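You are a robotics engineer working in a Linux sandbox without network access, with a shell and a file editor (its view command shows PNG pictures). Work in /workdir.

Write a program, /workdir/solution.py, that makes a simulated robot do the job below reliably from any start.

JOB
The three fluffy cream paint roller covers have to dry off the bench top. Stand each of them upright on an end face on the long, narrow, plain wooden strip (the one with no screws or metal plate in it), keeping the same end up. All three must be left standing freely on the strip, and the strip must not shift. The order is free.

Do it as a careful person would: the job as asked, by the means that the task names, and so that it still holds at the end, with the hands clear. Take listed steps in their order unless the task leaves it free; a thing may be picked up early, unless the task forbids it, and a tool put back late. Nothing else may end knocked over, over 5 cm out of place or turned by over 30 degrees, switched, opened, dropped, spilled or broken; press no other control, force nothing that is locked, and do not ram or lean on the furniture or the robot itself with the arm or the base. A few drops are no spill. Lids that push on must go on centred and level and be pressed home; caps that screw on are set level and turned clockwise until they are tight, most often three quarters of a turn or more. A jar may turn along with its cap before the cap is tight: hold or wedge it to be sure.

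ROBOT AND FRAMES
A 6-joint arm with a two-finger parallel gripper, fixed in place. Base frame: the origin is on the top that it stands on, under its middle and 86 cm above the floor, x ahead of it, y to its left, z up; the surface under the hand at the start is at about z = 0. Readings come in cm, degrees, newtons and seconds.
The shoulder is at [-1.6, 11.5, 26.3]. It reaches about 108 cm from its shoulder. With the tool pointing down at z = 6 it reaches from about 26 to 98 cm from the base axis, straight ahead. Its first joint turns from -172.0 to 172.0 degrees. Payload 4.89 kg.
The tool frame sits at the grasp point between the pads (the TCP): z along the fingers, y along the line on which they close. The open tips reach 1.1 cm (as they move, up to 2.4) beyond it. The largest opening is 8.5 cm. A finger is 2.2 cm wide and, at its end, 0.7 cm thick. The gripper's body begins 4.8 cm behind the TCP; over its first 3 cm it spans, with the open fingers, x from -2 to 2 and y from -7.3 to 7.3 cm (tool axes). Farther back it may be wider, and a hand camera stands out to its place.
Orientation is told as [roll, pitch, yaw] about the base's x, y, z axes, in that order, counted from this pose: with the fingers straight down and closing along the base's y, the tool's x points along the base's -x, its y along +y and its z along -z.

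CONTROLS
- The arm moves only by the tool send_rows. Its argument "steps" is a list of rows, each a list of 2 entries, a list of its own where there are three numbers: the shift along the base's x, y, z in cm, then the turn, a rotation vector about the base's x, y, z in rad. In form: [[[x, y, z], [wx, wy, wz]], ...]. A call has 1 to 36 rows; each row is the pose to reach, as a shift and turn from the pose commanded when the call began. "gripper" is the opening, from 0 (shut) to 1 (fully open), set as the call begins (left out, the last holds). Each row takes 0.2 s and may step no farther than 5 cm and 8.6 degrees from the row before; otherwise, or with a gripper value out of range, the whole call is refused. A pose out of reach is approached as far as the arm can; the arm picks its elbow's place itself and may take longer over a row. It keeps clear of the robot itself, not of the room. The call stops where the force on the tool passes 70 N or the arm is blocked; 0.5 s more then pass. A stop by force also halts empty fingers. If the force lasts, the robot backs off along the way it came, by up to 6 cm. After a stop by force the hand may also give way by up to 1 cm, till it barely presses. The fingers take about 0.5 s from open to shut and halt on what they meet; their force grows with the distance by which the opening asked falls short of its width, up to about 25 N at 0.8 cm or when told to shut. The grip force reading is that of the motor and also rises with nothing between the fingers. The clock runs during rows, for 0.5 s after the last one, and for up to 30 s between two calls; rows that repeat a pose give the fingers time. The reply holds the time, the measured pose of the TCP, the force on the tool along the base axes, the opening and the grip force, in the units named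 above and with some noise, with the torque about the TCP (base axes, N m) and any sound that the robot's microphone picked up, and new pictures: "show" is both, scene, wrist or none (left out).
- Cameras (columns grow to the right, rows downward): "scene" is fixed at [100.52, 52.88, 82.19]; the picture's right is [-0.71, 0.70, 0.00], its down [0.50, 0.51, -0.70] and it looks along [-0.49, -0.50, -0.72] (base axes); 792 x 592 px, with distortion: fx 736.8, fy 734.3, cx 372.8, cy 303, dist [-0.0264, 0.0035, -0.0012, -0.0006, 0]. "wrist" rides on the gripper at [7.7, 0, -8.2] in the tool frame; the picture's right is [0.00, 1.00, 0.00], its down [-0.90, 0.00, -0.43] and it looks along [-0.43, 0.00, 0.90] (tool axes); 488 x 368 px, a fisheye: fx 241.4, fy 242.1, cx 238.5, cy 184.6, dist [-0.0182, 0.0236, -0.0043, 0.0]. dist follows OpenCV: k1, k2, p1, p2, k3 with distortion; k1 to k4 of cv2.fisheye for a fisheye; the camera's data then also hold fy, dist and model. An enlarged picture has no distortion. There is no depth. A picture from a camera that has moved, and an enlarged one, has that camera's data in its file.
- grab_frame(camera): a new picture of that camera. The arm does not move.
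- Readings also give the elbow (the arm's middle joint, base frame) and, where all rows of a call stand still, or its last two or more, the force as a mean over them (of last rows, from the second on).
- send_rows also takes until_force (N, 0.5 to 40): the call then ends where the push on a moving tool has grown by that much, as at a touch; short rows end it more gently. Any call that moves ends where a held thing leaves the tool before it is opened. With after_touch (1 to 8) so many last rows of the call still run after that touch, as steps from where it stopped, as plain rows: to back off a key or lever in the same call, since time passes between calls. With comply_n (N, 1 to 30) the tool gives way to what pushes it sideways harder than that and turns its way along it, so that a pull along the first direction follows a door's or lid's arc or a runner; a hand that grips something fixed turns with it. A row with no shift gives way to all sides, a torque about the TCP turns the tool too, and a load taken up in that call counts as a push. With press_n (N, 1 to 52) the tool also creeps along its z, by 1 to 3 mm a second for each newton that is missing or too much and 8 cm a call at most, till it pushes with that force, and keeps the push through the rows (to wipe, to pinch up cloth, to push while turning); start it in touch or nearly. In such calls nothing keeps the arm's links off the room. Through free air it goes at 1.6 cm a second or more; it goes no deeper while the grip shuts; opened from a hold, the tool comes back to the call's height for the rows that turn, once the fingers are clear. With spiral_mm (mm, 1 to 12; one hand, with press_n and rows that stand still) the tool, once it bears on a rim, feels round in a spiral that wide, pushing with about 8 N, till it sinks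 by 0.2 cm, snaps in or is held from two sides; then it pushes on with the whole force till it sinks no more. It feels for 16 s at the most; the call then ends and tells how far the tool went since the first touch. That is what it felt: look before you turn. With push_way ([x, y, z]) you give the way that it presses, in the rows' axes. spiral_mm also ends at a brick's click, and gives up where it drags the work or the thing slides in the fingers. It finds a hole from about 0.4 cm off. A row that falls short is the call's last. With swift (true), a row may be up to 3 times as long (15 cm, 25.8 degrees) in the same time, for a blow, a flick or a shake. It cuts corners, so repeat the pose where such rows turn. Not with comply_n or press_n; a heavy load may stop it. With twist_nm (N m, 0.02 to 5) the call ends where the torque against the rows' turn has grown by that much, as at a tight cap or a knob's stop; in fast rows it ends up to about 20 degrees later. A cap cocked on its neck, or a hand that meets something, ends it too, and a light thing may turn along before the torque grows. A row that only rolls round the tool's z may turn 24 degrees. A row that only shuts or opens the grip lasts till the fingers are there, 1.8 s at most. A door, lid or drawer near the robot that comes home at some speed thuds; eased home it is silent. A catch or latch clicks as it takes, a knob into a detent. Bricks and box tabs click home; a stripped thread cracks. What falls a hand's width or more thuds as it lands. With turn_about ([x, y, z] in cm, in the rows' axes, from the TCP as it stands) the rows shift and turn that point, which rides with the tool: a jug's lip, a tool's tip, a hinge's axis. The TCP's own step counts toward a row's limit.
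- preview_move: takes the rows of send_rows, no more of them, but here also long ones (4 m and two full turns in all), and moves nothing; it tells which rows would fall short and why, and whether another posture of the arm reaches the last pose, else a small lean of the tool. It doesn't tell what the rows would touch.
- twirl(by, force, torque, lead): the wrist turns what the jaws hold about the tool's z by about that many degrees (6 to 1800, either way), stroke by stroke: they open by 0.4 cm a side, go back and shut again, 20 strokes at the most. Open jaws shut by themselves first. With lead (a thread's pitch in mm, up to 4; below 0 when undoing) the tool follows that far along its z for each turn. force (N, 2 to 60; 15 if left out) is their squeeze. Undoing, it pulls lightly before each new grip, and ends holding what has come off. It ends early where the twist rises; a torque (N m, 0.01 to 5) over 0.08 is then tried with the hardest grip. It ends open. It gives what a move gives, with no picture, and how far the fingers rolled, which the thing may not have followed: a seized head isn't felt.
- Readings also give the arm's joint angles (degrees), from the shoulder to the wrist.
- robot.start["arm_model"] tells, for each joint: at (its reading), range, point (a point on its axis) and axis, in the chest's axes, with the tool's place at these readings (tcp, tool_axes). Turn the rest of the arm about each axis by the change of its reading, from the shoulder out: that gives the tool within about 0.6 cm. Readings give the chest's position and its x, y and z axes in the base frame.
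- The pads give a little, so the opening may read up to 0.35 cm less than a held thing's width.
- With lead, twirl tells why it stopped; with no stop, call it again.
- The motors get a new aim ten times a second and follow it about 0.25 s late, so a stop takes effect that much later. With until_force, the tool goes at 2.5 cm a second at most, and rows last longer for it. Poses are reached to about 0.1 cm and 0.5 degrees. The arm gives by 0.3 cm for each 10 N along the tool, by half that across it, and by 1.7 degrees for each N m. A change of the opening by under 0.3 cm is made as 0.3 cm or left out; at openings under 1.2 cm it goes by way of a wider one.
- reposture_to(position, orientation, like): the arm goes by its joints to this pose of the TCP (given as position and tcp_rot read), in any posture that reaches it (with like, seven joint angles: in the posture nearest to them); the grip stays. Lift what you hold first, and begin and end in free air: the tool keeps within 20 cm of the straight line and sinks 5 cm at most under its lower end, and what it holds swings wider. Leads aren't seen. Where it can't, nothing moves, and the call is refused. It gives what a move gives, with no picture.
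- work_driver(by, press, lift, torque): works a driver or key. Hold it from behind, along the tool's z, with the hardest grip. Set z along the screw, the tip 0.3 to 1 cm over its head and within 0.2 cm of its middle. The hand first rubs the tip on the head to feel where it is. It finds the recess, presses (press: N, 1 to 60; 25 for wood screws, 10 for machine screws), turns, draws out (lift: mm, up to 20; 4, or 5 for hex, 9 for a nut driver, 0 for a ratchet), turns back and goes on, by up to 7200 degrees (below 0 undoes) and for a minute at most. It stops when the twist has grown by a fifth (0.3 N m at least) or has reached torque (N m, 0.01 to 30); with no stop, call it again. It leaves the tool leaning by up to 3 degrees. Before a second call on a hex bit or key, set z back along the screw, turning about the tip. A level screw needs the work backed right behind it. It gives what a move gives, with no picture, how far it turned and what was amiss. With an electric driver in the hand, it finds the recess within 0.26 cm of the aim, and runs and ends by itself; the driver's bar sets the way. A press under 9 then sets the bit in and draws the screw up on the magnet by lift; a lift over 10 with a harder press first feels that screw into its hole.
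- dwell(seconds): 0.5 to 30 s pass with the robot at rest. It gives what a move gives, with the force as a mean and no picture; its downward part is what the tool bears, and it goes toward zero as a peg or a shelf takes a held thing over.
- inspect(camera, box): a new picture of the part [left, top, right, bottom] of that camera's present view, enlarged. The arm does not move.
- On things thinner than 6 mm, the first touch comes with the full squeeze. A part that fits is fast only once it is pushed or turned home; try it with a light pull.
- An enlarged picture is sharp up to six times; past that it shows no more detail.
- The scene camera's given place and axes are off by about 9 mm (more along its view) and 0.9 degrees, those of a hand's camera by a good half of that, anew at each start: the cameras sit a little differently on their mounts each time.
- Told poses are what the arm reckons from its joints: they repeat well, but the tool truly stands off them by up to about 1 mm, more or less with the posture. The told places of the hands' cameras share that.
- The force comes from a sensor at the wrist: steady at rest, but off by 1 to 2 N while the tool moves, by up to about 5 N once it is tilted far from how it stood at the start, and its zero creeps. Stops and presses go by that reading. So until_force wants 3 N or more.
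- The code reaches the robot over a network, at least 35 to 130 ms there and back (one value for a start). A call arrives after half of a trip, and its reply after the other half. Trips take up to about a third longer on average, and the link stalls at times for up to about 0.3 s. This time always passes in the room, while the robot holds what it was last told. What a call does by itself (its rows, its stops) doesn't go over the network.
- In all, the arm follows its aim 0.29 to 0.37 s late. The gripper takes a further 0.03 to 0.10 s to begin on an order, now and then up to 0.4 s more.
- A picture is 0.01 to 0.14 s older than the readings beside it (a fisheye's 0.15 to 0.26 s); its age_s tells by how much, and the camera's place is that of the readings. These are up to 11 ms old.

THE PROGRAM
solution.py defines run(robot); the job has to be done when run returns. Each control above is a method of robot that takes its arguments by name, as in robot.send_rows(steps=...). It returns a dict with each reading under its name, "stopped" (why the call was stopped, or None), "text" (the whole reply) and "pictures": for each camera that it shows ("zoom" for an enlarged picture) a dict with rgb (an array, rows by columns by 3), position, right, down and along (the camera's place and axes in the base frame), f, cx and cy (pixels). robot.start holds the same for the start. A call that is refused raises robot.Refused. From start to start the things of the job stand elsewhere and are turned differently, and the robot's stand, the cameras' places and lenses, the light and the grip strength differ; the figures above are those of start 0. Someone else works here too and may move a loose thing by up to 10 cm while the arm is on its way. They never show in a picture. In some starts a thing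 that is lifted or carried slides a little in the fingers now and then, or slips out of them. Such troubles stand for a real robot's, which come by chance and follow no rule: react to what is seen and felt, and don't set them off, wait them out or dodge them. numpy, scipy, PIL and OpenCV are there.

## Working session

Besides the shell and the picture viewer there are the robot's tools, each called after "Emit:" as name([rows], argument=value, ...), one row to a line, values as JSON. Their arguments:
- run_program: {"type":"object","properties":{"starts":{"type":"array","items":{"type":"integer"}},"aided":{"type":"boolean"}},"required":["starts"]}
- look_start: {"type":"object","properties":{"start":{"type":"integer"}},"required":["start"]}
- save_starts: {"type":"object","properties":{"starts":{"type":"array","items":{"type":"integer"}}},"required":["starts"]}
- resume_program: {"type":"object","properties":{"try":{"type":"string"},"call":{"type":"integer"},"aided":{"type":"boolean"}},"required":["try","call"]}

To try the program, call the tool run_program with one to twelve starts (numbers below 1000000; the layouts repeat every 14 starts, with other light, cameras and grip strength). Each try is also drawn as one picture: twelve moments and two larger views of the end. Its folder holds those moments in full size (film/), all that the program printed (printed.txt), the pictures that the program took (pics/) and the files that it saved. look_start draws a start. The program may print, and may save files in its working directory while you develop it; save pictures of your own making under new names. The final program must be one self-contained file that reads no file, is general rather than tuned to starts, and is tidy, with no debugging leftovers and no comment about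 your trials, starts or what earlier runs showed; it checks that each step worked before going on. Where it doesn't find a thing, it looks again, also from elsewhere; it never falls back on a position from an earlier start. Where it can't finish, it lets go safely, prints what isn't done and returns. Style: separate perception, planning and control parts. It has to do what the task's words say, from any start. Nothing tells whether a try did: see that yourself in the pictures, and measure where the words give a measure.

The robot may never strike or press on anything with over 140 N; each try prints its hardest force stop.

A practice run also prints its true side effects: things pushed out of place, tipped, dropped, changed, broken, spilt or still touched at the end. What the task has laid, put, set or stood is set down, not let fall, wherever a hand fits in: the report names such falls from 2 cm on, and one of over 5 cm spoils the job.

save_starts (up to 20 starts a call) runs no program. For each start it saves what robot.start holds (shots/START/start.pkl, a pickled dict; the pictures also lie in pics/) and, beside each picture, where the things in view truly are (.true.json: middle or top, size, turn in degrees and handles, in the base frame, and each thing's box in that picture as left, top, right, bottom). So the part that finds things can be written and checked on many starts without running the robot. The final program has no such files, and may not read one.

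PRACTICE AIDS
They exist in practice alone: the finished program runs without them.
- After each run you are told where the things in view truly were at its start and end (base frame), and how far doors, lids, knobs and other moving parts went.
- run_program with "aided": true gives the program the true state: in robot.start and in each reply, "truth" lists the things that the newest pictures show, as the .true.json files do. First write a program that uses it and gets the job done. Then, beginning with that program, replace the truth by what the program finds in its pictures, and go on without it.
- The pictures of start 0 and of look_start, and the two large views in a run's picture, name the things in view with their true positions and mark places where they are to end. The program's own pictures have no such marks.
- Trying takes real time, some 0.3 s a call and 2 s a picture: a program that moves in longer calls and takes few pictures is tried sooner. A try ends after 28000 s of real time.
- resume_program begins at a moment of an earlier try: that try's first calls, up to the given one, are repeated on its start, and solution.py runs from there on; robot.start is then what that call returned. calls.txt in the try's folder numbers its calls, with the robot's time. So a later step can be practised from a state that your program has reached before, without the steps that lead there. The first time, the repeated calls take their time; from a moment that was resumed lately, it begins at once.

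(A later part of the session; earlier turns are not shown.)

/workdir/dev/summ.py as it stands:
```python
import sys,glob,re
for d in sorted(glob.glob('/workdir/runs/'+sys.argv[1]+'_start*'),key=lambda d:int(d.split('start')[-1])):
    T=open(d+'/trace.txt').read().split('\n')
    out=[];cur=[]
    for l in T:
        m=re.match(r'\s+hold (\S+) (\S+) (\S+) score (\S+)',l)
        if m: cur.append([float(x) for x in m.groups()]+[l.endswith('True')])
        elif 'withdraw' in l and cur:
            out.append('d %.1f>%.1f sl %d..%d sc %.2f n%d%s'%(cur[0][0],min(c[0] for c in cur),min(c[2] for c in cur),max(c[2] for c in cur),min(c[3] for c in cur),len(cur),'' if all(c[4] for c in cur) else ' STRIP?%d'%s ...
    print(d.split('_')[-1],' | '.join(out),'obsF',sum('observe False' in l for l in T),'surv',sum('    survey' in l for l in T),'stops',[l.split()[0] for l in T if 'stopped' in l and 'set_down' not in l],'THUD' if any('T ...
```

Emit:
run_program(starts=[3,5,8,9,19,6], aided=true)

```text
start 3: the program ran to its end; ended at 176 s after 69 calls; force stops 0; side effects: none; picture: runs/009_start3/film.png
truly, at the start (base frame, cm): roller cover middle [104.5, -8.4, 11.5], turned -13.0 degrees; filler strip middle [65.4, -10.0, 1.0], turned 180.0 degrees; roller cover middle [50.3, 6.9, 11.5], turned 173.0 degrees; roller cover middle [31.8, 6.7, 11.5], turned 26.0 degrees; screw gun direction switch middle [45.6, -55.1, 17.6], slid to -0.4 (shut -0.4, open 0.4); screw gun middle [45.9, -55.3, 14.7], turned -100.0 degrees; screw gun trigger middle [45.5, -58.0, 16.1], slid to -0.0 (shut 0.0, open 0.8); screw gun chuck middle [44.3, -64.5, 20.8], turned to 0.0 degrees (shut 0.0, open 360.0); moisture meter measure button middle [29.0, -45.3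, 3.4], slid to -0.0 (shut 0.0, open 0.4); drawer front middle [42.4, -25.0, 1.0], turned 180.0 degrees; moisture meter middle [29.0, -47.0, 1.3], turned -180.0 degrees; laser measure measure button middle [19.0, -45.5, 3.6], slid to -0.0 (shut 0.0, open 0.4); screw gun battery middle [46.0, -55.0, 2.8], turned -100.0 degrees; wall cleat third screw middle [60.4, -27.0, 5.4], slid to 0.0 (shut 0.0, open 1.6); pilot drill direction switch middle [63.6, -57.1, 17.6], slid to -0.4 (shut -0.4, open 0.4); pilot drill middle [63.9, -57.3, 14.7], turned -105.0 degrees
truly, at the end (base frame, cm): roller cover middle [89.1, -9.9, 13.5], turned -8.0 degrees; filler strip middle [65.4, -10.0, 1.0], turned -180.0 degrees; roller cover middle [53.3, -10.1, 13.5], turned 162.0 degrees; roller cover middle [41.2, -10.1, 13.5], turned 11.0 degrees; wall cleat first screw middle [78.4, -27.0, 5.4], slid to 0.0 (shut 0.0, open 1.6); wall cleat second screw middle [69.4, -27.0, 5.4], slid to 0.0 (shut 0.0, open 1.6); wall cleat middle [69.4, -27.0, 1.9], turned 180.0 degrees; old blocking middle [98.4, -25.0, 1.9], turned 180.0 degrees
truly, parts that move: screw gun direction switch slides from -4 (shut) to 4 (open) mm: -4 at the start, -4 to -4 on the way, -4 at the end; screw gun trigger slides from 0 (shut) to 8 (open) mm: -0 at the start, -0 to -0 on the way, -0 at the end; screw gun chuck turns from 0 (shut) to 360 (open) degrees: 0 at the start, 0 to 0 on the way, 0 at the end; moisture meter measure button slides from 0 (shut) to 4 (open) mm: -0 at the start, -0 to -0 on the way, -0 at the end; laser measure measure button slides from 0 (shut) to 4 (open) mm: -0 at the start, -0 to -0 on the way, -0 at the end; wall cleat third screw slides from 0 (shut) to 16 (open) mm: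 0 at the start, 0 to 0 on the way, 0 at the end; pilot drill direction switch slides from -4 (shut) to 4 (open) mm: -4 at the start, -4 to -4 on the way, -4 at the end; pilot drill chuck turns from 0 (shut) to 360 (open) degrees: 0 at the start, 0 to 0 on the way, 0 at the end
All covers stand on the strip.
calls 71 grips 3 surveys 1

start 5: the program ran to its end; ended at 176 s after 70 calls; force stops 1, the hardest at 70 N; side effects: none; picture: runs/009_start5/film.png
truly, at the start (base frame, cm): roller cover middle [107.5, -0.9, 11.5], turned 80.0 degrees; filler strip middle [61.1, -8.7, 1.0], turned -178.0 degrees; roller cover middle [82.9, 3.4, 11.5], turned 93.0 degrees; roller cover middle [39.1, 3.8, 11.5], turned -14.0 degrees
truly, at the end (base frame, cm): roller cover middle [84.8, -7.7, 13.5], turned 83.0 degrees; filler strip middle [61.1, -8.7, 1.0], turned -178.0 degrees; roller cover middle [66.9, -8.5, 13.5], turned 137.0 degrees; roller cover middle [39.2, -9.4, 13.5], turned -16.0 degrees; wall cleat third screw middle [69.2, -27.0, 5.4], slid to 0.0 (shut 0.0, open 1.6); wall cleat second screw middle [78.2, -27.0, 5.4], slid to 0.0 (shut 0.0, open 1.6); wall cleat first screw middle [87.2, -27.0, 5.4], slid to 0.0 (shut 0.0, open 1.6); wall cleat middle [78.2, -27.0, 1.9], turned 180.0 degrees
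truly, parts that move: wall cleat second screw slides from 0 (shut) to 16 (open) mm: 0 at the start, 0 to 0 on the way, 0 at the end; wall cleat third screw slides from 0 (shut) to 16 (open) mm: 0 at the start, 0 to 0 on the way, 0 at the end; wall cleat first screw slides from 0 (shut) to 16 (open) mm: 0 at the start, 0 to 0 on the way, 0 at the end; old blocking second screw slides from 0 (shut) to 16 (open) mm: 16.5 at the start, 16.5 to 16.5 on the way, 16.5 at the end; old blocking first screw slides from 0 (shut) to 16 (open) mm: 16.5 at the start, 16.5 to 16.5 on the way, 16.5 at the end
All covers stand on the strip.
calls 72 grips 3 surveys 1

start 8: the program ran to its end; ended at 179 s after 69 calls; force stops 0; side effects: none; picture: runs/009_start8/film.png
truly, at the start (base frame, cm): roller cover middle [53.4, -4.0, 11.5], turned 92.0 degrees; filler strip middle [60.0, 6.4, 1.0], turned 0.0 degrees; roller cover middle [69.8, -5.1, 11.5], turned -6.0 degrees; roller cover middle [110.6, -8.1, 11.5], turned -74.0 degrees; wall cleat second screw middle [56.0, 23.4, 5.4], slid to 0.0 (shut 0.0, open 1.6); wall cleat first screw middle [47.0, 23.4, 5.4], slid to 0.0 (shut 0.0, open 1.6); wall cleat third screw middle [65.0, 23.4, 5.4], slid to 0.0 (shut 0.0, open 1.6); wall cleat middle [56.0, 23.4, 1.9], turned 0.0 degrees; old blocking second screw middle [32.0, 21.4, 3.9], slid to 1.65 (shut 0.0, open 1.6); screw gun direction switch middle [64.4, 55.1, 17.6], slid to -0.4 (shut -0.4, open 0.4); screw gun middle [64.1, 55.3, 14.7], turned 80.0 degrees; pilot drill direction switch middle [46.4, 57.1, 17.6], slid to -0.4 (shut -0.4, open 0.4); pilot drill middle [46.1, 57.3, 14.7], turned 75.0 degrees; old blocking middle [27.0,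 21.4, 1.9], turned 0.0 degrees; drawer front middle [83.0, 21.4, 1.0], turned 0.0 degrees; old blocking first screw middle [22.0, 21.4, 3.9], slid to 1.65 (shut 0.0, open 1.6)
truly, at the end (base frame, cm): roller cover middle [53.7, 6.3, 13.5], turned 99.0 degrees; filler strip middle [60.0, 6.4, 1.0], turned 0.0 degrees; roller cover middle [69.8, 6.5, 13.5], turned -4.0 degrees; roller cover middle [84.0, 6.5, 13.5], turned -71.0 degrees; wall cleat third screw middle [65.0, 23.4, 5.4], slid to 0.0 (shut 0.0, open 1.6)
truly, parts that move: wall cleat second screw slides from 0 (shut) to 16 (open) mm: 0 at the start, 0 to 0 on the way, 0 at the end; wall cleat first screw slides from 0 (shut) to 16 (open) mm: 0 at the start, 0 to 0 on the way, 0 at the end; wall cleat third screw slides from 0 (shut) to 16 (open) mm: 0 at the start, 0 to 0 on the way, 0 at the end; old blocking second screw slides from 0 (shut) to 16 (open) mm: 16.5 at the start, 16.5 to 16.5 on the way, 16.5 at the end; screw gun direction switch slides from -4 (shut) to 4 (open) mm: -4 at the start, -4 to -4 on the way, -4 at the end; pilot drill direction switch slides from -4 (shut) to 4 (open) mm: -4 at the start, -4 to -4 on the way, -4 at the end; old blocking first screw slides from 0 (shut) to 16 (open) mm: 16.5 at the start, 16.5 to 16.5 on the way, 16.5 at the end; laser level switch turns from -25 (shut) to 25 (open) degrees: -25 at the start, -25 to -25 on the way, -25 at the end
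All covers stand on the strip.
calls 71 grips 3 surveys 1

start 9: the program ran to its end; ended at 242 s after 99 calls; force stops 0; side effects: none; picture: runs/009_start9/film.png
truly, at the start (base frame, cm): roller cover middle [110.1, 0.3, 11.5], turned -67.0 degrees; filler strip middle [80.0, -13.1, 1.0], turned 180.0 degrees; roller cover middle [79.8, 6.1, 11.5], turned 58.0 degrees; roller cover middle [37.0, 10.0, 11.5], turned -106.0 degrees
truly, at the end (base frame, cm): roller cover middle [103.9, -13.2, 13.5], turned -71.0 degrees; filler strip middle [80.0, -13.1, 1.0], turned 180.0 degrees; roller cover middle [79.8, -13.1, 13.5], turned 53.0 degrees; roller cover middle [55.7, -13.2, 13.5], turned -114.0 degrees; wall cleat second screw middle [84.0, -30.1, 5.4], slid to 0.0 (shut 0.0, open 1.6); wall cleat third screw middle [75.0, -30.1, 5.4], slid to 0.0 (shut 0.0, open 1.6); wall cleat first screw middle [93.0, -30.1, 5.4], slid to 0.0 (shut 0.0, open 1.6); wall cleat middle [84.0, -30.1, 1.9], turned 180.0 degrees; screw gun middle [75.9, -55.4, 14.7], turned -100.0 degrees
truly, parts that move: wall cleat second screw slides from 0 (shut) to 16 (open) mm: 0 at the start, 0 to 0 on the way, 0 at the end; wall cleat third screw slides from 0 (shut) to 16 (open) mm: 0 at the start, 0 to 0 on the way, 0 at the end; wall cleat first screw slides from 0 (shut) to 16 (open) mm: 0 at the start, 0 to 0 on the way, 0 at the end; old blocking second screw slides from 0 (shut) to 16 (open) mm: 16.5 at the start, 16.5 to 16.5 on the way, 16.5 at the end; old blocking first screw slides from 0 (shut) to 16 (open) mm: 16.5 at the start, 16.5 to 16.5 on the way, 16.5 at the end; moisture meter measure button slides from 0 (shut) to 4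 (open) mm: -0 at the start, -0 to -0 on the way, -0 at the end; laser level switch turns from -25 (shut) to 25 (open) degrees: -25 at the start, -25 to -25 on the way, -25 at the end
All covers stand on the strip.
calls 101 grips 5 surveys 1

start 19: the program ran to its end; ended at 172 s after 70 calls; force stops 0; side effects: none; picture: runs/009_start19/film.png
truly, at the start (base frame, cm): 
truly, at the end (base frame, cm): roller cover middle [84.7, -8.0, 13.5], turned 82.0 degrees; filler strip middle [61.1, -8.7, 1.0], turned -178.0 degrees; roller cover middle [68.8, -8.5, 13.5], turned 137.0 degrees; roller cover middle [38.9, -9.2, 13.5], turned -18.0 degrees; wall cleat third screw middle [69.2, -27.0, 5.4], slid to 0.0 (shut 0.0, open 1.6); wall cleat first screw middle [87.2, -27.0, 5.4], slid to 0.0 (shut 0.0, open 1.6); wall cleat middle [78.2, -27.0, 1.9], turned 180.0 degrees
truly, parts that move: wall cleat third screw slides from 0 (shut) to 16 (open) mm: 0 at the start, 0 to 0 on the way, 0 at the end; wall cleat second screw slides from 0 (shut) to 16 (open) mm: 0 at the start, 0 to 0 on the way, 0 at the end; wall cleat first screw slides from 0 (shut) to 16 (open) mm: 0 at the start, 0 to 0 on the way, 0 at the end; old blocking second screw slides from 0 (shut) to 16 (open) mm: 16.5 at the start, 16.5 to 16.5 on the way, 16.5 at the end; old blocking first screw slides from 0 (shut) to 16 (open) mm: 16.5 at the start, 16.5 to 16.5 on the way, 16.5 at the end
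All covers stand on the strip.
calls 72 grips 3 surveys 1

start 6: the program ran to its end; ended at 165 s after 65 calls; force stops 0; side effects: none; picture: runs/009_start6/film.png
truly, at the start (base frame, cm): 
truly, at the end (base frame, cm): roller cover middle [56.4, -70.5, 13.5], turned 128.0 degrees; filler strip middle [39.6, -53.7, 1.0], turned 135.0 degrees; roller cover middle [47.9, -62.0, 13.5], turned 45.0 degrees; roller cover middle [34.0, -47.9, 13.5], turned -7.0 degrees; wall cleat first screw middle [36.8, -75.0, 5.4], slid to 0.0 (shut 0.0, open 1.6); wall cleat second screw middle [30.4, -68.6, 5.4], slid to 0.0 (shut 0.0, open 1.6); wall cleat third screw middle [24.0, -62.2, 5.4], slid to 0.0 (shut 0.0, open 1.6); wall cleat middle [30.4, -68.6, 1.9], turned 135.0 degrees; old blocking second screw middle [48.8, -84.1, 3.9], slid to 1.65 (shut 0.0, open 1.6); old blocking middle [52.3, -87.7, 1.9], turned 135.0 degrees
truly, parts that move: wall cleat first screw slides from 0 (shut) to 16 (open) mm: 0 at the start, 0 to 0 on the way, 0 at the end; wall cleat second screw slides from 0 (shut) to 16 (open) mm: 0 at the start, 0 to 0 on the way, 0 at the end; wall cleat third screw slides from 0 (shut) to 16 (open) mm: 0 at the start, 0 to 0 on the way, 0 at the end; old blocking second screw slides from 0 (shut) to 16 (open) mm: 16.5 at the start, 16.5 to 16.5 on the way, 16.5 at the end; pilot drill direction switch slides from -4 (shut) to 4 (open) mm: -4 at the start, -4 to -4 on the way, -4 at the end; old blocking first screw slides from 0 (shut) to 16 (open) mm: 16.5 at the start, 16.5 to 16.5 on the way, 16.5 at the end; moisture meter measure button slides from 0 (shut) to 4 (open) mm: -0 at the start, -0 to -0 on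 the way, -0 at the end
All covers stand on the strip.
calls 67 grips 3 surveys 1
```

```bash
cd /workdir/dev && python summ.py 009; grep -n -B6 -A8 "passed its limit" ../runs/009_start5/trace.txt | cut -c1-200;  grep  "shut" ../runs/009_start3/trace.txt | cut -c1-130
```

```text
start3 d 3.1>2.6 sl 23..25 sc 1.37 n9 | d 3.1>3.0 sl -1..0 sc 1.20 n11 | d 3.1>3.1 sl 0..0 sc 1.10 n11 obsF 0 surv 1 stops ['11']  
start5 d 2.9>2.9 sl 32..34 sc 1.28 n13 | d 3.0>3.0 sl -1..0 sc 1.30 n10 | d 3.1>3.1 sl 0..0 sc 1.27 n9 obsF 0 surv 1 stops ['34']  
start6 d 2.9>2.7 sl 23..25 sc 1.31 n9 | d 3.0>2.8 sl 0..1 sc 1.10 n10 | d 3.0>3.0 sl 0..0 sc 1.29 n8 obsF 0 surv 1 stops ['51']  
start8 d 2.8>2.8 sl 42..44 sc 1.33 n14 | d 3.2>2.3 sl 0..1 sc 1.13 n9 | d 3.0>3.0 sl -1..0 sc 1.33 n8 obsF 0 surv 1 stops ['11', '36', '55']  
start9 d 2.9>-0.5 sl 41..44 sc 0.81 n4 | d 2.8>2.8 sl 33..34 sc 1.30 n8 | d 3.0>2.8 sl -1..-1 sc 1.20 n11 | d 3.0>-0.2 sl -1..0 sc 1.04 n4 | d 3.0>2.9 sl -1..0 sc 1.18 n12 obsF 0 surv 1 stops ['44', '66', '81']  
start19 d 2.8>2.8 sl 34..35 sc 1.40 n13 | d 3.1>2.8 sl 0..1 sc 1.23 n10 | d 3.1>3.1 sl 0..0 sc 1.32 n9 obsF 0 surv 1 stops ['55']  
48-    observe True True [82.89  3.51  0.  ] [39.07  3.76  0.  ] [84.89 -7.6   2.  ]
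49-31 approach  82.10 [82.92, 3.53, 25.98] [-0.1, -0.3, -42.7] 8.48 Fz 0.50   [(84.8,-7.7,13.5,0),(82.9,3.4,11.5,0),(39.1,3.8,11.5,0)]
50-    observe True True [82.88  3.5   0.  ] [39.07  3.76  0.  ] [84.86 -7.61  2.  ]
51-32 approach  86.30 [82.88, 3.48, 19.34] [0.3, 0.3, -42.2] 8.48 Fz 0.10   [(84.8,-7.7,13.5,0),(82.9,3.4,11.5,0),(39.1,3.8,11.5,0)]
52-    observe True True [82.88  3.52  0.  ] [39.07  3.76  0.  ] [85.06 -7.46  2.  ]
53-33 shut  88.10 [82.89, 3.49, 19.34] [-0.2, 0.2, -42.2] 6.48 Fz -0.20   [(84.8,-7.7,13.5,0),(82.9,3.4,11.5,0),(39.1,3.8,11.5,0)]
54:34 shut  89.00 [82.91, 3.48, 19.63] [-0.2, 0.2, -42.2] 5.76 Fz 0.60 stopped in row 1: the force on the tool passed its limit at   [(84.8,-7.7,13.5,0),(82.9,3.4,11.5,0),(39.1,3.8,11.5,0)]
55-35 shut  90.50 [82.89, 3.47, 19.82] [0.1, 0.3, -42.3] 4.56 Fz 2.90   [(84.8,-7.7,13.5,0),(82.9,3.4,11.5,0),(39.1,3.8,11.5,0)]
56-36 shut  92.00 [82.9, 3.47, 20.0] [-0.1, 0.2, -42.3] 2.72 Fz 3.60   [(84.8,-7.7,13.5,0),(82.9,3.4,11.5,0),(39.1,3.8,11.5,0)]
57-37 shut  93.90 [82.9, 3.48, 20.0] [-0.2, 0.2, -42.2] 2.72 Fz 3.50   [(84.8,-7.7,13.5,0),(82.9,3.4,11.5,0),(39.1,3.8,11.5,0)]
58-38 carry  96.70 [82.88, 3.48, 23.1] [0.4, -0.2, -42.3] 2.72 Fz -0.60   [(84.8,-7.7,13.5,0),(82.9,3.4,14.6,0),(39.1,3.8,11.5,0)]
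59-    hold 3.00 -0.03 0 score 1.45 foot [82.91  3.45  3.1 ] stays True
60-39 carry  98.90 [80.55, 1.65, 23.16] [-0.1, 0.1, -35.5] 2.72 Fz -0.30   [(84.8,-7.7,13.5,0),(80.5,1.6,14.7,0),(39.1,3.8,11.5,0)]
61-    hold 3.00 -0.03 0 score 1.38 foot [80.5   1.69  3.16] stays True
62-40 carry  101.10 [78.13, -0.09, 23.23] [0.0, 0.1, -28.9] 2.72 Fz -0.90   [(84.8,-7.7,13.5,0),(78.1,-0.2,14.7,0),(39.1,3.8,11.5,0)]
9 shut  35.20 [104.75, -8.35, 19.58] [-0.4, -24.9, -4.6] 6.51 Fz -0.30   [(104.5,-8.4,11.5,0),(50.3,6.9,11.5,0),(31.8,6.7,11.5,0)]
10 shut  36.20 [104.74, -8.36, 19.74] [0.1, -24.8, -4.9] 5.77 Fz 1.10   [(104.5,-8.4,11.5,0),(50.3,6.9,11.5,0),(31.8,6.7,11.5,0)]
11 shut  37.80 [104.6, -8.28, 19.88] [0.3, -24.9, -4.9] 4.69 Fz 0.00 stopped in row 1: the held thing left the tool; the commande 
12 shut  38.70 [104.5, -8.33, 20.08] [0.2, -24.9, -4.9] 2.87 Fz 1.50   [(104.5,-8.3,11.5,0),(50.3,6.9,11.5,0),(31.8,6.7,11.5,0)]
13 shut  40.70 [104.45, -8.28, 20.09] [0.0, -25.1, -4.7] 2.69 Fz 2.80   [(104.4,-8.3,11.5,0),(50.3,6.9,11.5,0),(31.8,6.7,11.5,0)]
29 shut  80.20 [50.28, 6.94, 19.32] [0.2, 0.1, 9.0] 6.51 Fz 0.90   [(89.2,-9.8,13.5,0),(50.3,6.9,11.5,0),(31.8,6.7,11.5,0)]
30 shut  82.00 [50.29, 6.95, 19.49] [-0.3, -0.1, 9.0] 5.56 Fz 3.90   [(89.2,-9.8,13.5,0),(50.2,6.9,11.4,0),(31.8,6.7,11.5,0)]
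31 shut  83.60 [50.3, 6.91, 19.66] [0.2, -0.1, 9.0] 4.76 Fz 2.60   [(89.2,-9.8,13.5,0),(50.2,6.9,11.5,0),(31.8,6.7,11.5,0)]
32 shut  85.30 [50.32, 6.9, 19.88] [0.1, -0.1, 9.0] 2.73 Fz 3.90   [(89.2,-9.8,13.5,0),(50.2,6.9,11.5,0),(31.8,6.7,11.5,0)]
33 shut  87.20 [50.32, 6.9, 19.88] [0.2, 0.0, 9.0] 2.69 Fz 4.40   [(89.2,-9.8,13.5,0),(50.2,6.9,11.5,0),(31.8,6.7,11.5,0)]
51 shut  131.30 [31.82, 6.78, 19.36] [0.2, 0.4, 14.6] 6.51 Fz 0.40   [(89.1,-9.9,13.5,0),(53.3,-10.1,13.5,0),(31.8,6.7,11.5,0)]
52 shut  133.00 [31.83, 6.74, 19.59] [-0.3, 0.3, 14.6] 5.56 Fz 6.70   [(89.1,-9.9,13.5,0),(53.3,-10.1,13.5,0),(31.8,6.8,11.5,0)]
53 shut  134.60 [31.82, 6.77, 19.66] [-0.2, 0.4, 14.6] 4.58 Fz 3.70   [(89.1,-9.9,13.5,0),(53.3,-10.1,13.5,0),(31.8,6.8,11.5,0)]
54 shut  136.30 [31.8, 6.77, 19.89] [0.2, 0.2, 14.5] 2.73 Fz 3.80   [(89.1,-9.9,13.5,0),(53.3,-10.1,13.5,0),(31.8,6.8,11.5,0)]
55 shut  138.20 [31.8, 6.77, 19.89] [0.2, 0.2, 14.5] 2.73 Fz 4.30   [(89.1,-9.9,13.5,0),(53.3,-10.1,13.5,0),(31.8,6.8,11.5,0)]
```

```bash
cd /workdir/dev && cut -c1-190 ../runs/009_start9/trace.txt | sed -n 10,135p | grep -v observe
```

```text
8 approach  35.20 [110.2, 0.3, 19.82] [-0.5, -44.9, 15.8] 8.53 Fz 0.30   [(110.1,0.3,11.5,0),(79.8,6.1,11.5,0),(37.0,10.0,11.5,0)]
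9 shut  37.00 [110.2, 0.29, 19.82] [0.2, -44.9, 15.3] 6.51 Fz 0.00   [(110.1,0.3,11.5,0),(79.8,6.1,11.5,0),(37.0,10.0,11.5,0)]
10 shut  37.80 [110.2, 0.28, 19.84] [0.2, -44.9, 15.3] 5.75 Fz 0.70   [(110.1,0.3,11.5,0),(79.8,6.1,11.5,0),(37.0,10.0,11.5,0)]
11 shut  39.30 [110.02, 0.23, 20.05] [-0.4, -44.9, 15.7] 5.00 Fz -0.80   [(110.1,0.0,11.5,1),(79.8,6.1,11.5,0),(37.0,10.0,11.5,0)]
12 shut  40.80 [109.89, 0.17, 20.26] [0.7, -45.0, 15.0] 3.15 Fz 2.50   [(110.1,0.3,11.5,0),(79.8,6.1,11.5,0),(37.0,10.0,11.5,0)]
13 shut  42.60 [109.92, 0.21, 20.27] [0.3, -44.9, 15.1] 3.09 Fz 2.80   [(110.2,0.3,11.5,1),(79.8,6.1,11.5,0),(37.0,10.0,11.5,0)]
14 carry  44.80 [109.91, 0.2, 23.33] [-0.5, -45.0, 15.1] 3.09 Fz -1.00   [(110.2,0.2,14.6,1),(79.8,6.1,11.5,0),(37.0,10.0,11.5,0)]
    hold 2.88 -0.28 42 score 1.35 foot [110.66   0.4    3.22] stays True
15 carry  47.00 [109.62, -2.21, 23.31] [-0.3, -42.1, 12.5] 3.04 Fz 0.10   [(109.5,-2.3,14.6,3),(79.8,6.1,11.5,0),(37.0,10.0,11.5,0)]
    hold 2.73 -0.08 44 score 1.33 foot [108.89  -2.37   3.05] stays True
16 carry  49.80 [107.75, -5.15, 23.48] [0.3, -43.8, 8.8] 3.00 Fz -0.50   [(107.4,-5.1,11.6,2),(79.8,6.1,11.5,0),(37.0,10.0,11.5,0)]
    hold -0.47 -0.88 41 score 0.81 foot [108.02  -5.11  -0.  ] stays True
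17 carry/set_down  52.30 [108.83, -4.97, 23.77] [-0.3, -41.5, 9.2] 3.00 Fz -0.20   [(108.0,-5.0,11.8,1),(79.8,6.1,11.5,0),(37.0,10.0,11.5,0)]
18 carry/set_down  53.90 [108.85, -4.93, 23.45] [0.3, -41.1, 8.9] 3.00 Fz 1.30 stopped in row 5: the force on the tool changed by as much a  [(108.0,-4.9,11.6,1),(79.8,6.1,11.5,0),(37.0,10.0
    hold -0.47 -0.88 41 score 0.88 foot [108.02  -5.06  -0.02] stays True
19 withdraw/open  55.70 [108.85, -4.94, 23.42] [-0.4, -41.3, 9.3] 8.53 Fz 0.80   [(107.8,-5.0,11.5,0),(79.8,6.1,11.5,0),(37.0,10.0,11.5,0)]
20 withdraw  59.30 [100.53, -6.29, 32.98] [0.3, -41.2, 8.8] 8.53 Fz 0.30   [(107.8,-4.9,11.5,0),(79.8,6.1,11.5,0),(37.0,10.0,11.5,0)]
21 approach  62.10 [100.79, -4.52, 30.02] [0.1, -34.9, -2.7] 8.53 Fz 0.40   [(107.8,-4.9,11.5,0),(79.8,6.1,11.5,0),(37.0,10.0,11.5,0)]
22 approach  65.80 [103.49, -4.63, 26.0] [0.1, -34.9, -2.7] 8.53 Fz 0.60   [(107.8,-4.9,11.5,0),(79.8,6.1,11.5,0),(37.0,10.0,11.5,0)]
23 approach  70.30 [107.93, -4.79, 19.79] [0.1, -34.9, -2.7] 8.53 Fz 1.00   [(107.8,-4.9,11.5,0),(79.8,6.1,11.5,0),(37.0,10.0,11.5,0)]
24 shut  72.20 [107.92, -4.78, 19.79] [-0.5, -35.1, -2.4] 6.51 Fz 1.30   [(107.8,-4.9,11.5,0),(79.8,6.1,11.5,0),(37.0,10.0,11.5,0)]
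25 shut  73.00 [107.89, -4.76, 19.82] [-0.1, -34.9, -2.7] 5.75 Fz 1.70   [(107.8,-4.7,11.5,0),(79.8,6.1,11.5,0),(37.0,10.0,11.5,0)]
26 shut  73.90 [107.79, -4.75, 19.98] [0.5, -34.7, -2.4] 4.81 Fz -0.10   [(107.8,-4.6,11.5,1),(79.8,6.1,11.5,0),(37.0,10.0,11.5,0)]
27 shut  74.70 [107.69, -4.77, 20.14] [-0.2, -34.9, -2.6] 3.63 Fz 1.20   [(107.8,-4.7,11.5,1),(79.8,6.1,11.5,0),(37.0,10.0,11.5,0)]
28 shut  76.60 [107.65, -4.75, 20.19] [-0.3, -34.9, -2.5] 3.09 Fz 3.10   [(107.8,-4.7,11.5,1),(79.8,6.1,11.5,0),(37.0,10.0,11.5,0)]
29 carry  79.30 [107.64, -4.75, 23.32] [0.4, -35.1, -2.5] 3.09 Fz -0.60   [(107.8,-4.6,14.7,1),(79.8,6.1,11.5,0),(37.0,10.0,11.5,0)]
    hold 2.81 -0.06 34 score 1.32 foot [107.97  -4.76   3.13] stays True
30 carry  81.30 [107.31, -6.39, 23.39] [-0.2, -34.0, -2.1] 3.09 Fz -0.90   [(107.3,-6.3,14.7,1),(79.8,6.1,11.5,0),(37.0,10.0,11.5,0)]
    hold 2.81 -0.06 34 score 1.31 foot [107.25  -6.39   3.2 ] stays True
31 carry  83.30 [106.81, -7.46, 23.37] [0.3, -33.8, -1.9] 3.09 Fz -0.60   [(106.8,-7.4,14.7,2),(79.8,6.1,11.5,0),(37.0,10.0,11.5,0)]
    hold 2.96 -0.26 33 score 1.32 foot [106.83  -7.46   3.33] stays True
32 carry  85.10 [106.49, -8.58, 23.26] [-0.2, -33.2, -1.2] 3.09 Fz 0.20   [(106.4,-8.5,14.6,2),(79.8,6.1,11.5,0),(37.0,10.0,11.5,0)]
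    hold 2.96 -0.26 33 score 1.32 foot [106.3   -8.58   3.22] stays True
33 carry  86.90 [106.1, -9.61, 23.22] [-0.2, -33.2, -1.2] 3.09 Fz -0.40   [(106.0,-9.6,14.6,2),(79.8,6.1,11.5,0),(37.0,10.0,11.5,0)]
    hold 2.96 -0.26 33 score 1.31 foot [105.91  -9.61   3.18] stays True
34 carry  89.00 [104.75, -12.29, 23.24] [0.2, -32.6, -0.5] 3.09 Fz 0.10   [(104.5,-12.2,14.6,3),(79.8,6.1,11.5,0),(37.0,10.0,11.5,0)]
    hold 2.96 -0.26 33 score 1.31 foot [104.35 -12.29   3.2 ] stays True
35 carry  90.80 [104.26, -13.25, 23.23] [-0.2, -33.2, -0.3] 3.09 Fz -0.30   [(104.1,-13.2,14.6,2),(79.8,6.1,11.5,0),(37.0,10.0,11.5,0)]
    hold 2.96 -0.26 34 score 1.30 foot [103.72 -13.25   3.2 ] stays True
36 carry/set_down  92.10 [104.27, -13.32, 23.32] [0.2, -34.1, -0.1] 3.09 Fz 0.20   [(104.3,-13.2,14.6,2),(79.8,6.1,11.5,0),(37.0,10.0,11.5,0)]
37 carry/set_down  94.10 [104.24, -13.31, 22.22] [0.2, -34.1, -0.1] 3.09 Fz 1.50 stopped in row 7: the force on the tool changed by as much a  [(104.2,-13.2,13.6,2),(79.8,6.1,11.5,0),(37.0,1
    hold 2.96 -0.26 33 score 1.31 foot [104.37 -13.31   2.18] stays True
38 withdraw/open  95.90 [104.24, -13.29, 22.25] [-0.1, -33.8, -0.3] 8.53 Fz 1.00   [(104.0,-13.1,13.5,1),(79.8,6.1,11.5,0),(37.0,10.0,11.5,0)]
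39 withdraw  99.60 [97.15, -13.24, 32.95] [-0.1, -33.8, -0.3] 8.53 Fz 0.60   [(104.0,-13.1,13.5,1),(79.8,6.1,11.5,0),(37.0,10.0,11.5,0)]
40 approach  103.50 [79.74, 6.07, 30.02] [0.1, -0.2, 4.7] 8.53 Fz 0.40   [(104.0,-13.1,13.5,1),(79.8,6.1,11.5,0),(37.0,10.0,11.5,0)]
41 approach  106.80 [79.84, 6.09, 25.93] [0.1, -0.2, 4.7] 8.53 Fz 0.20   [(104.0,-13.1,13.5,1),(79.8,6.1,11.5,0),(37.0,10.0,11.5,0)]
42 approach  111.00 [79.74, 6.15, 19.36] [-0.1, 0.3, 4.7] 8.53 Fz 0.30   [(104.0,-13.1,13.5,1),(79.8,6.1,11.5,0),(37.0,10.0,11.5,0)]
43 shut  112.10 [79.74, 6.15, 19.36] [-0.1, 0.3, 4.7] 6.51 Fz 0.50   [(104.0,-13.1,13.5,1),(79.8,6.1,11.5,0),(37.0,10.0,11.5,0)]
44 shut  113.80 [79.79, 6.11, 19.58] [-0.1, 0.3, 4.7] 5.80 Fz 1.20 stopped in row 1: the held thing left the tool; the commande  [(104.0,-13.1,13.5,1),(79.8,6.1,11.5,0),(37.0,10.0,11.5,0)]
45 shut  115.30 [79.79, 6.09, 19.8] [-0.1, 0.3, 4.7] 4.83 Fz 1.40   [(104.0,-13.1,13.5,1),(79.7,6.1,11.5,0),(37.0,10.0,11.5,0)]
46 shut  116.80 [79.77, 6.1, 20.01] [-0.1, 0.3, 4.7] 3.23 Fz 2.80   [(104.0,-13.1,13.5,1),(79.7,6.1,11.5,0),(37.0,10.0,11.5,0)]
47 shut  118.60 [79.79, 6.06, 20.02] [0.0, 0.3, 4.6] 3.13 Fz 2.50   [(104.0,-13.1,13.5,1),(79.7,6.1,11.5,0),(37.0,10.0,11.5,0)]
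48 carry  120.70 [79.7, 6.07, 23.1] [0.5, -0.1, 4.6] 3.04 Fz -1.10   [(104.0,-13.1,13.5,1),(79.7,6.2,14.6,1),(37.0,10.0,11.5,0)]
    hold 2.98 0.04 -1 score 1.38 foot [80.12  6.1   3.08] stays True
49 carry  122.90 [80.0, 3.12, 23.22] [-0.4, 1.1, 3.7] 3.04 Fz -0.30   [(104.0,-13.1,13.5,1),(79.9,3.1,14.7,1),(37.0,10.0,11.5,0)]
    hold 2.98 0.04 -1 score 1.35 foot [80.    3.12  3.2 ] stays True
50 carry  125.10 [80.01, 0.17, 23.24] [0.1, 1.2, 3.2] 3.04 Fz -0.70   [(104.0,-13.1,13.5,1),(79.8,0.2,14.7,1),(37.0,10.0,11.5,0)]
    hold 2.98 0.04 -1 score 1.32 foot [79.98  0.17  3.22] stays True
51 carry  127.30 [79.94, -2.85, 23.17] [0.3, 0.8, 2.7] 3.04 Fz -1.20   [(104.0,-13.1,13.5,1),(79.8,-2.8,14.6,1),(37.0,10.0,11.5,0)]
    hold 2.98 0.04 -1 score 1.20 foot [80.05 -2.85  3.15] stays True
52 carry  129.50 [80.0, -5.87, 23.2] [-0.4, 1.1, 1.7] 3.04 Fz -0.80   [(104.0,-13.1,13.5,1),(79.9,-5.9,14.7,1),(37.0,10.0,11.5,0)]
    hold 2.98 0.04 -1 score 1.25 foot [80.   -5.87  3.18] stays True
53 carry  131.40 [79.95, -7.05, 23.28] [0.2, 0.8, 1.3] 3.04 Fz -0.40   [(104.0,-13.1,13.5,1),(79.9,-7.0,14.7,1),(37.0,10.0,11.5,0)]
    hold 2.98 0.04 -1 score 1.34 foot [80.06 -7.05  3.26] stays True
54 carry  133.40 [80.02, -8.28, 23.23] [0.0, 1.3, 0.8] 3.04 Fz -0.70   [(104.0,-13.1,13.5,1),(79.9,-8.2,14.7,1),(37.0,10.0,11.5,0)]
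    hold 2.98 0.04 -1 score 1.33 foot [79.95 -8.28  3.21] stays True
55 carry  135.40 [79.94, -9.44, 23.18] [0.2, 0.8, 0.8] 3.04 Fz -1.10   [(104.0,-13.1,13.5,1),(79.8,-9.4,14.6,1),(37.0,10.0,11.5,0)]
    hold 2.98 0.04 -1 score 1.33 foot [80.05 -9.44  3.16] stays True
56 carry  137.50 [79.98, -12.44, 23.2] [-0.4, 1.2, -0.2] 3.04 Fz -0.70   [(104.0,-13.1,13.5,1),(79.8,-12.4,14.7,1),(37.0,10.0,11.5,0)]
    hold 2.98 0.04 -1 score 1.28 foot [ 79.95 -12.44   3.18] stays True
57 carry  139.30 [80.03, -13.21, 23.26] [0.3, 0.9, -0.2] 3.04 Fz -0.60   [(104.0,-13.1,13.5,1),(79.9,-13.1,14.7,1),(37.0,10.0,11.5,0)]
    hold 2.98 0.04 -1 score 1.31 foot [ 80.1  -13.21   3.24] stays True
58 carry/set_down  140.60 [79.95, -13.24, 23.24] [-0.2, 0.7, -0.2] 3.04 Fz -0.40   [(104.0,-13.1,13.5,1),(79.9,-13.2,14.7,0),(37.0,10.0,11.5,0)]
59 carry/set_down  142.80 [79.99, -13.15, 22.07] [-0.2, 0.7, -0.2] 3.04 Fz 0.90 stopped in row 8: the force on the tool changed by as much a  [(104.0,-13.1,13.5,0),(79.9,-13.1,13.5,1),(37.0,
    hold 2.83 0.04 -1 score 1.31 foot [ 80.13 -13.15   1.9 ] stays True
60 withdraw/open  144.60 [80.0, -13.16, 22.06] [0.2, 0.9, 0.2] 8.53 Fz -0.10   [(103.9,-13.2,13.5,0),(79.8,-13.1,13.5,0),(37.0,10.0,11.5,0)]
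61 withdraw  148.00 [80.11, -13.13, 32.96] [0.0, 1.2, 0.2] 8.53 Fz -0.70   [(103.9,-13.2,13.5,0),(79.8,-13.1,13.5,0),(37.0,10.0,11.5,0)]
62 approach  153.40 [36.91, 10.07, 30.0] [-0.1, 0.1, 18.1] 8.53 Fz 0.60   [(103.9,-13.2,13.5,0),(79.8,-13.1,13.5,0),(37.0,10.0,11.5,0)]
63 approach  156.60 [37.0, 10.04, 26.05] [-0.1, 0.1, 18.1] 8.53 Fz -0.30   [(103.9,-13.2,13.5,0),(79.8,-13.1,13.5,0),(37.0,10.0,11.5,0)]
64 approach  160.90 [36.93, 10.02, 19.26] [0.4, -0.4, 18.1] 8.53 Fz -0.10   [(103.9,-13.2,13.5,0),(79.8,-13.1,13.5,0),(37.0,10.0,11.5,0)]
65 shut  162.70 [36.93, 10.03, 19.27] [-0.1, -0.4, 18.1] 6.51 Fz 0.20   [(103.9,-13.2,13.5,0),(79.8,-13.1,13.5,0),(37.0,10.0,11.5,0)]
66 shut  164.50 [37.05, 9.99, 19.54] [0.0, -0.1, 18.1] 5.84 Fz -0.40 stopped in row 1: the held thing left the tool; the commande  [(103.9,-13.2,13.5,0),(79.8,-13.1,13.5,0),(37.0,10.0,11.5,0
67 shut  165.40 [37.08, 10.02, 19.79] [0.0, -0.1, 18.1] 4.87 Fz 1.50   [(103.9,-13.2,13.5,0),(79.8,-13.1,13.5,0),(37.0,10.0,11.5,0)]
68 shut  166.90 [37.1, 10.0, 20.02] [0.0, -0.1, 18.1] 3.19 Fz 4.00   [(103.9,-13.2,13.5,0),(79.8,-13.1,13.5,0),(37.0,10.0,11.5,0)]
69 shut  168.70 [37.11, 9.99, 20.03] [0.1, -0.1, 18.1] 3.13 Fz 3.30   [(103.9,-13.2,13.5,0),(79.8,-13.1,13.5,0),(37.0,10.0,11.5,0)]
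70 carry  170.90 [37.09, 9.99, 23.12] [-0.1, 0.0, 18.1] 3.13 Fz -1.60   [(103.9,-13.2,13.5,0),(79.8,-13.1,13.5,0),(37.0,10.0,14.6,0)]
    hold 2.97 0.07 0 score 1.41 foot [37.15 10.01  3.09] stays True
71 carry  174.80 [39.04, 7.66, 23.28] [0.0, -0.1, 16.4] 3.09 Fz -1.00   [(103.9,-13.2,13.5,0),(79.8,-13.1,13.5,0),(38.9,7.7,14.7,0)]
    hold 2.97 0.07 0 score 1.50 foot [39.14  7.69  3.25] stays True
72 carry  177.60 [40.95, 5.36, 23.22] [0.2, 0.0, 14.4] 3.04 Fz 0.60   
    hold -0.03 -0.33 -1 score 1.04 foot [41.02  5.38  0.19] stays True
73 carry/set_down  180.20 [41.31, 5.51, 23.26] [-0.2, 1.0, 14.5] 3.04 Fz -0.30   
74 carry/set_down  181.40 [41.31, 5.5, 23.26] [-0.2, 0.8, 14.5] 3.04 Fz -0.60 stopped in row 4: the force on the tool changed by as much a  
    hold -0.18 -0.33 -1 score 1.04 foot [41.07  5.44  0.08] stays True
75 withdraw/open  183.20 [41.31, 5.51, 23.25] [0.0, 0.8, 14.5] 8.53 Fz 0.10   
76 withdraw  186.50 [41.38, 5.49, 32.99] [0.0, 0.8, 14.5] 8.53 Fz -0.60   [(103.9,-13.2,13.5,0),(79.8,-13.1,13.5,0),(40.6,5.3,11.5,0)]
77 approach  188.70 [40.56, 5.34, 30.06] [0.1, 0.2, 8.5] 8.53 Fz 0.30   [(103.9,-13.2,13.5,0),(79.8,-13.1,13.5,0),(40.6,5.3,11.5,0)]
78 approach  191.90 [40.55, 5.32, 25.97] [0.1, 0.2, 8.5] 8.53 Fz -0.20   [(103.9,-13.2,13.5,0),(79.8,-13.1,13.5,0),(40.6,5.3,11.5,0)]
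79 approach  196.30 [40.6, 5.33, 19.31] [0.1, 0.2, 9.0] 8.53 Fz 0.90   
80 shut  198.10 [40.59, 5.33, 19.31] [0.2, -0.3, 9.0] 6.51 Fz 1.10   
81 shut  199.40 [40.6, 5.31, 19.46] [-0.6, -0.1, 9.0] 5.80 Fz 4.40 stopped in row 1: the held thing left the tool; the commande  
82 shut  200.50 [40.59, 5.27, 19.77] [-0.4, 0.1, 9.0] 4.56 Fz 4.50   
83 shut  202.00 [40.61, 5.3, 19.93] [0.4, 0.0, 9.0] 3.19 Fz 3.30   
84 shut  203.80 [40.62, 5.33, 19.95] [0.3, -0.1, 9.0] 3.13 Fz 3.20   
85 carry  206.00 [40.59, 5.33, 23.03] [-0.4, 0.2, 9.0] 3.13 Fz -0.80   
    hold 3.05 -0.01 0 score 1.46 foot [40.51  5.32  3.08] stays True
86 carry  208.20 [42.47, 3.02, 23.17] [0.3, -0.1, 8.0] 3.13 Fz -0.80   
    hold 3.05 -0.01 0 score 1.41 foot [42.49  3.02  3.22] stays True
87 carry  210.30 [44.43, 0.77, 23.14] [-0.1, -0.1, 6.7] 3.13 Fz -0.80   
```

```bash
cd /workdir && sed -n 28,36p runs/009_start5/calls.txt | cut -c1-200; cat > solution.py <<'E'
import numpy as np
def run(robot):
    p0=np.array(robot.start['position']); st={'r':robot.start}
    def send(sh,n=1,**k):
        r=robot.send_rows(steps=[[[0,0,sh*(i+1)/n],[0,0,0]] for i in range(n)],**k); st['r']=r; return r
    def code(r):
        s=r['stopped'] or ''
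        return ('LIM' if 'limit' in s else 'U' if 'as much' in s else 'left' if 'left' in s else '-')+'(%.2f,%.0f,%.2f)'%(r['opening'],r['wrist_force'][2],r['position'][2]-p0[2])
    def reset():
        send(0,4,gripper=1.0); d=p0-np.array(st['r']['position']); st['r']=robot.send_rows(steps=[[list(d),[0,0,0]]]*2)
    for name,stages in (('A',((6.5,0),(5.7,.1),(4.7,.2),(0,.15))),('B',((6.5,0),(6.15,0.05),(5.8,.1),(4.7,.2),(0,.15))),('C',((0,.5),))):
        for uf in (10,20,40):
            for k in range(3):
                out=[]
                for o,up in stages:
                    out.append(code(send(up,3,gripper=o/8.5,until_force=uf) if up else send(0,1,gripper=o/8.5)))
                print(name,uf,' '.join(out)); reset()
E
```

```text
28 74.8 s send_rows
29 78.8 s send_rows
30 82.1 s send_rows
31 86.3 s send_rows
32 88.1 s send_rows
33 89.0 s send_rows
34 90.5 s send_rows
35 92.0 s send_rows
36 93.9 s send_rows
```

Emit:
resume_program(try="009_start5", call=31)

```text
start 5: the program ran to its end; ended at 313 s after 144 calls; force stops 0; side effects: none; picture: runs/010_start5/film.png
truly, at the start (base frame, cm): roller cover middle [107.5, -0.9, 11.5], turned 80.0 degrees; filler strip middle [61.1, -8.7, 1.0], turned -178.0 degrees; roller cover middle [82.9, 3.4, 11.5], turned 93.0 degrees; roller cover middle [39.1, 3.8, 11.5], turned -14.0 degrees
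truly, at the end (base frame, cm): roller cover middle [84.8, -7.7, 13.5], turned 83.0 degrees; filler strip middle [61.1, -8.7, 1.0], turned -178.0 degrees; roller cover middle [82.6, 3.8, 11.5], turned 93.0 degrees; roller cover middle [39.1, 3.8, 11.5], turned -14.0 degrees; wall cleat first screw middle [87.2, -27.0, 5.4], slid to 0.0 (shut 0.0, open 1.6); wall cleat second screw middle [78.2, -27.0, 5.4], slid to 0.0 (shut 0.0, open 1.6); wall cleat middle [78.2, -27.0, 1.9], turned 180.0 degrees; wall cleat third screw middle [69.2, -27.0, 5.4], slid to 0.0 (shut 0.0, open 1.6); old blocking second screw middle [102.2, -25.0, 3.9], slid to 1.65 (shut 0.0, open 1.6); old blocking middle [107.2, -25.0, 1.9], turned 180.0 degrees
truly, parts that move: wall cleat second screw slides from 0 (shut) to 16 (open) mm: 0 at the start, 0 to 0 on the way, 0 at the end; wall cleat third screw slides from 0 (shut) to 16 (open) mm: 0 at the start, 0 to 0 on the way, 0 at the end; wall cleat first screw slides from 0 (shut) to 16 (open) mm: 0 at the start, 0 to 0 on the way, 0 at the end; old blocking second screw slides from 0 (shut) to 16 (open) mm: 16.5 at the start, 16.5 to 16.5 on the way, 16.5 at the end
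A 10 -(6.48,-0,0.00) U(5.73,0,0.32) -(4.51,3,0.50) -(2.72,2,0.72)
A 10 -(6.53,0,0.02) U(5.63,1,0.36) -(4.72,1,0.52) -(2.72,3,0.76)
A 10 -(6.53,-0,-0.03) -(5.76,5,0.24) -(4.56,-0,0.31) -(2.75,4,0.56)
A 20 -(6.53,0,-0.04) U(5.52,2,0.36) -(4.48,3,0.55) -(2.75,3,0.72)
A 20 -(6.48,0,0.04) -(5.73,4,0.29) -(4.61,3,0.46) -(2.72,5,0.65)
A 20 -(6.53,0,-0.08) -(5.63,4,0.16) -(4.51,4,0.32) -(2.72,7,0.58)
A 40 -(6.37,4,-0.06) left(5.60,1,0.02) -(4.67,2,0.35) -(2.72,5,0.59)
A 40 -(6.56,2,-0.10) left(5.89,7,0.06) -(4.77,3,0.33) -(2.72,5,0.63)
A 40 -(6.53,2,-0.09) left(5.76,2,0.02) -(4.64,4,0.34) -(2.72,6,0.64)
B 10 -(6.53,3,-0.10) -(6.05,3,0.04) U(5.68,2,0.11) U(4.56,3,0.46) -(2.72,4,0.66)
B 10 -(6.53,0,0.03) -(6.16,3,0.15) left(5.92,3,0.27) -(4.48,3,0.59) -(2.72,4,0.74)
B 10 -(6.53,0,-0.07) -(6.11,3,0.14) left(5.68,2,0.23) -(4.77,2,0.46) -(2.75,3,0.70)
B 20 -(6.53,1,-0.02) -(6.00,4,0.17) -(5.73,5,0.27) -(4.51,1,0.46) -(2.72,4,0.66)
B 20 -(6.48,0,-0.04) -(6.24,2,0.11) -(5.57,3,0.26) -(4.67,2,0.43) -(2.72,5,0.67)
B 20 -(6.53,2,-0.08) left(6.21,1,0.08) -(5.57,7,0.32) -(4.67,2,0.41) -(2.75,6,0.70)
B 40 -(6.53,2,-0.09) -(6.24,2,-0.05) left(5.76,4,0.18) -(4.61,4,0.40) -(2.72,7,0.66)
B 40 left(6.53,3,-0.21) -(5.95,3,0.01) left(5.84,1,0.04) -(4.64,4,0.43) -(2.72,4,0.57)
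B 40 -(6.56,2,-0.12) left(6.21,2,0.03) -(5.73,4,0.17) -(4.61,2,0.40) -(2.72,5,0.67)
C 10 U(4.16,6,0.59)
C 10 left(3.68,7,0.52)
C 10 U(4.29,14,0.50)
C 20 -(2.85,1,-0.23)
C 20 -(2.85,6,0.77)
C 20 -(2.75,9,0.66)
C 40 -(2.85,11,0.67)
C 40 -(2.75,10,0.55)
C 40 -(3.01,10,0.50)
```

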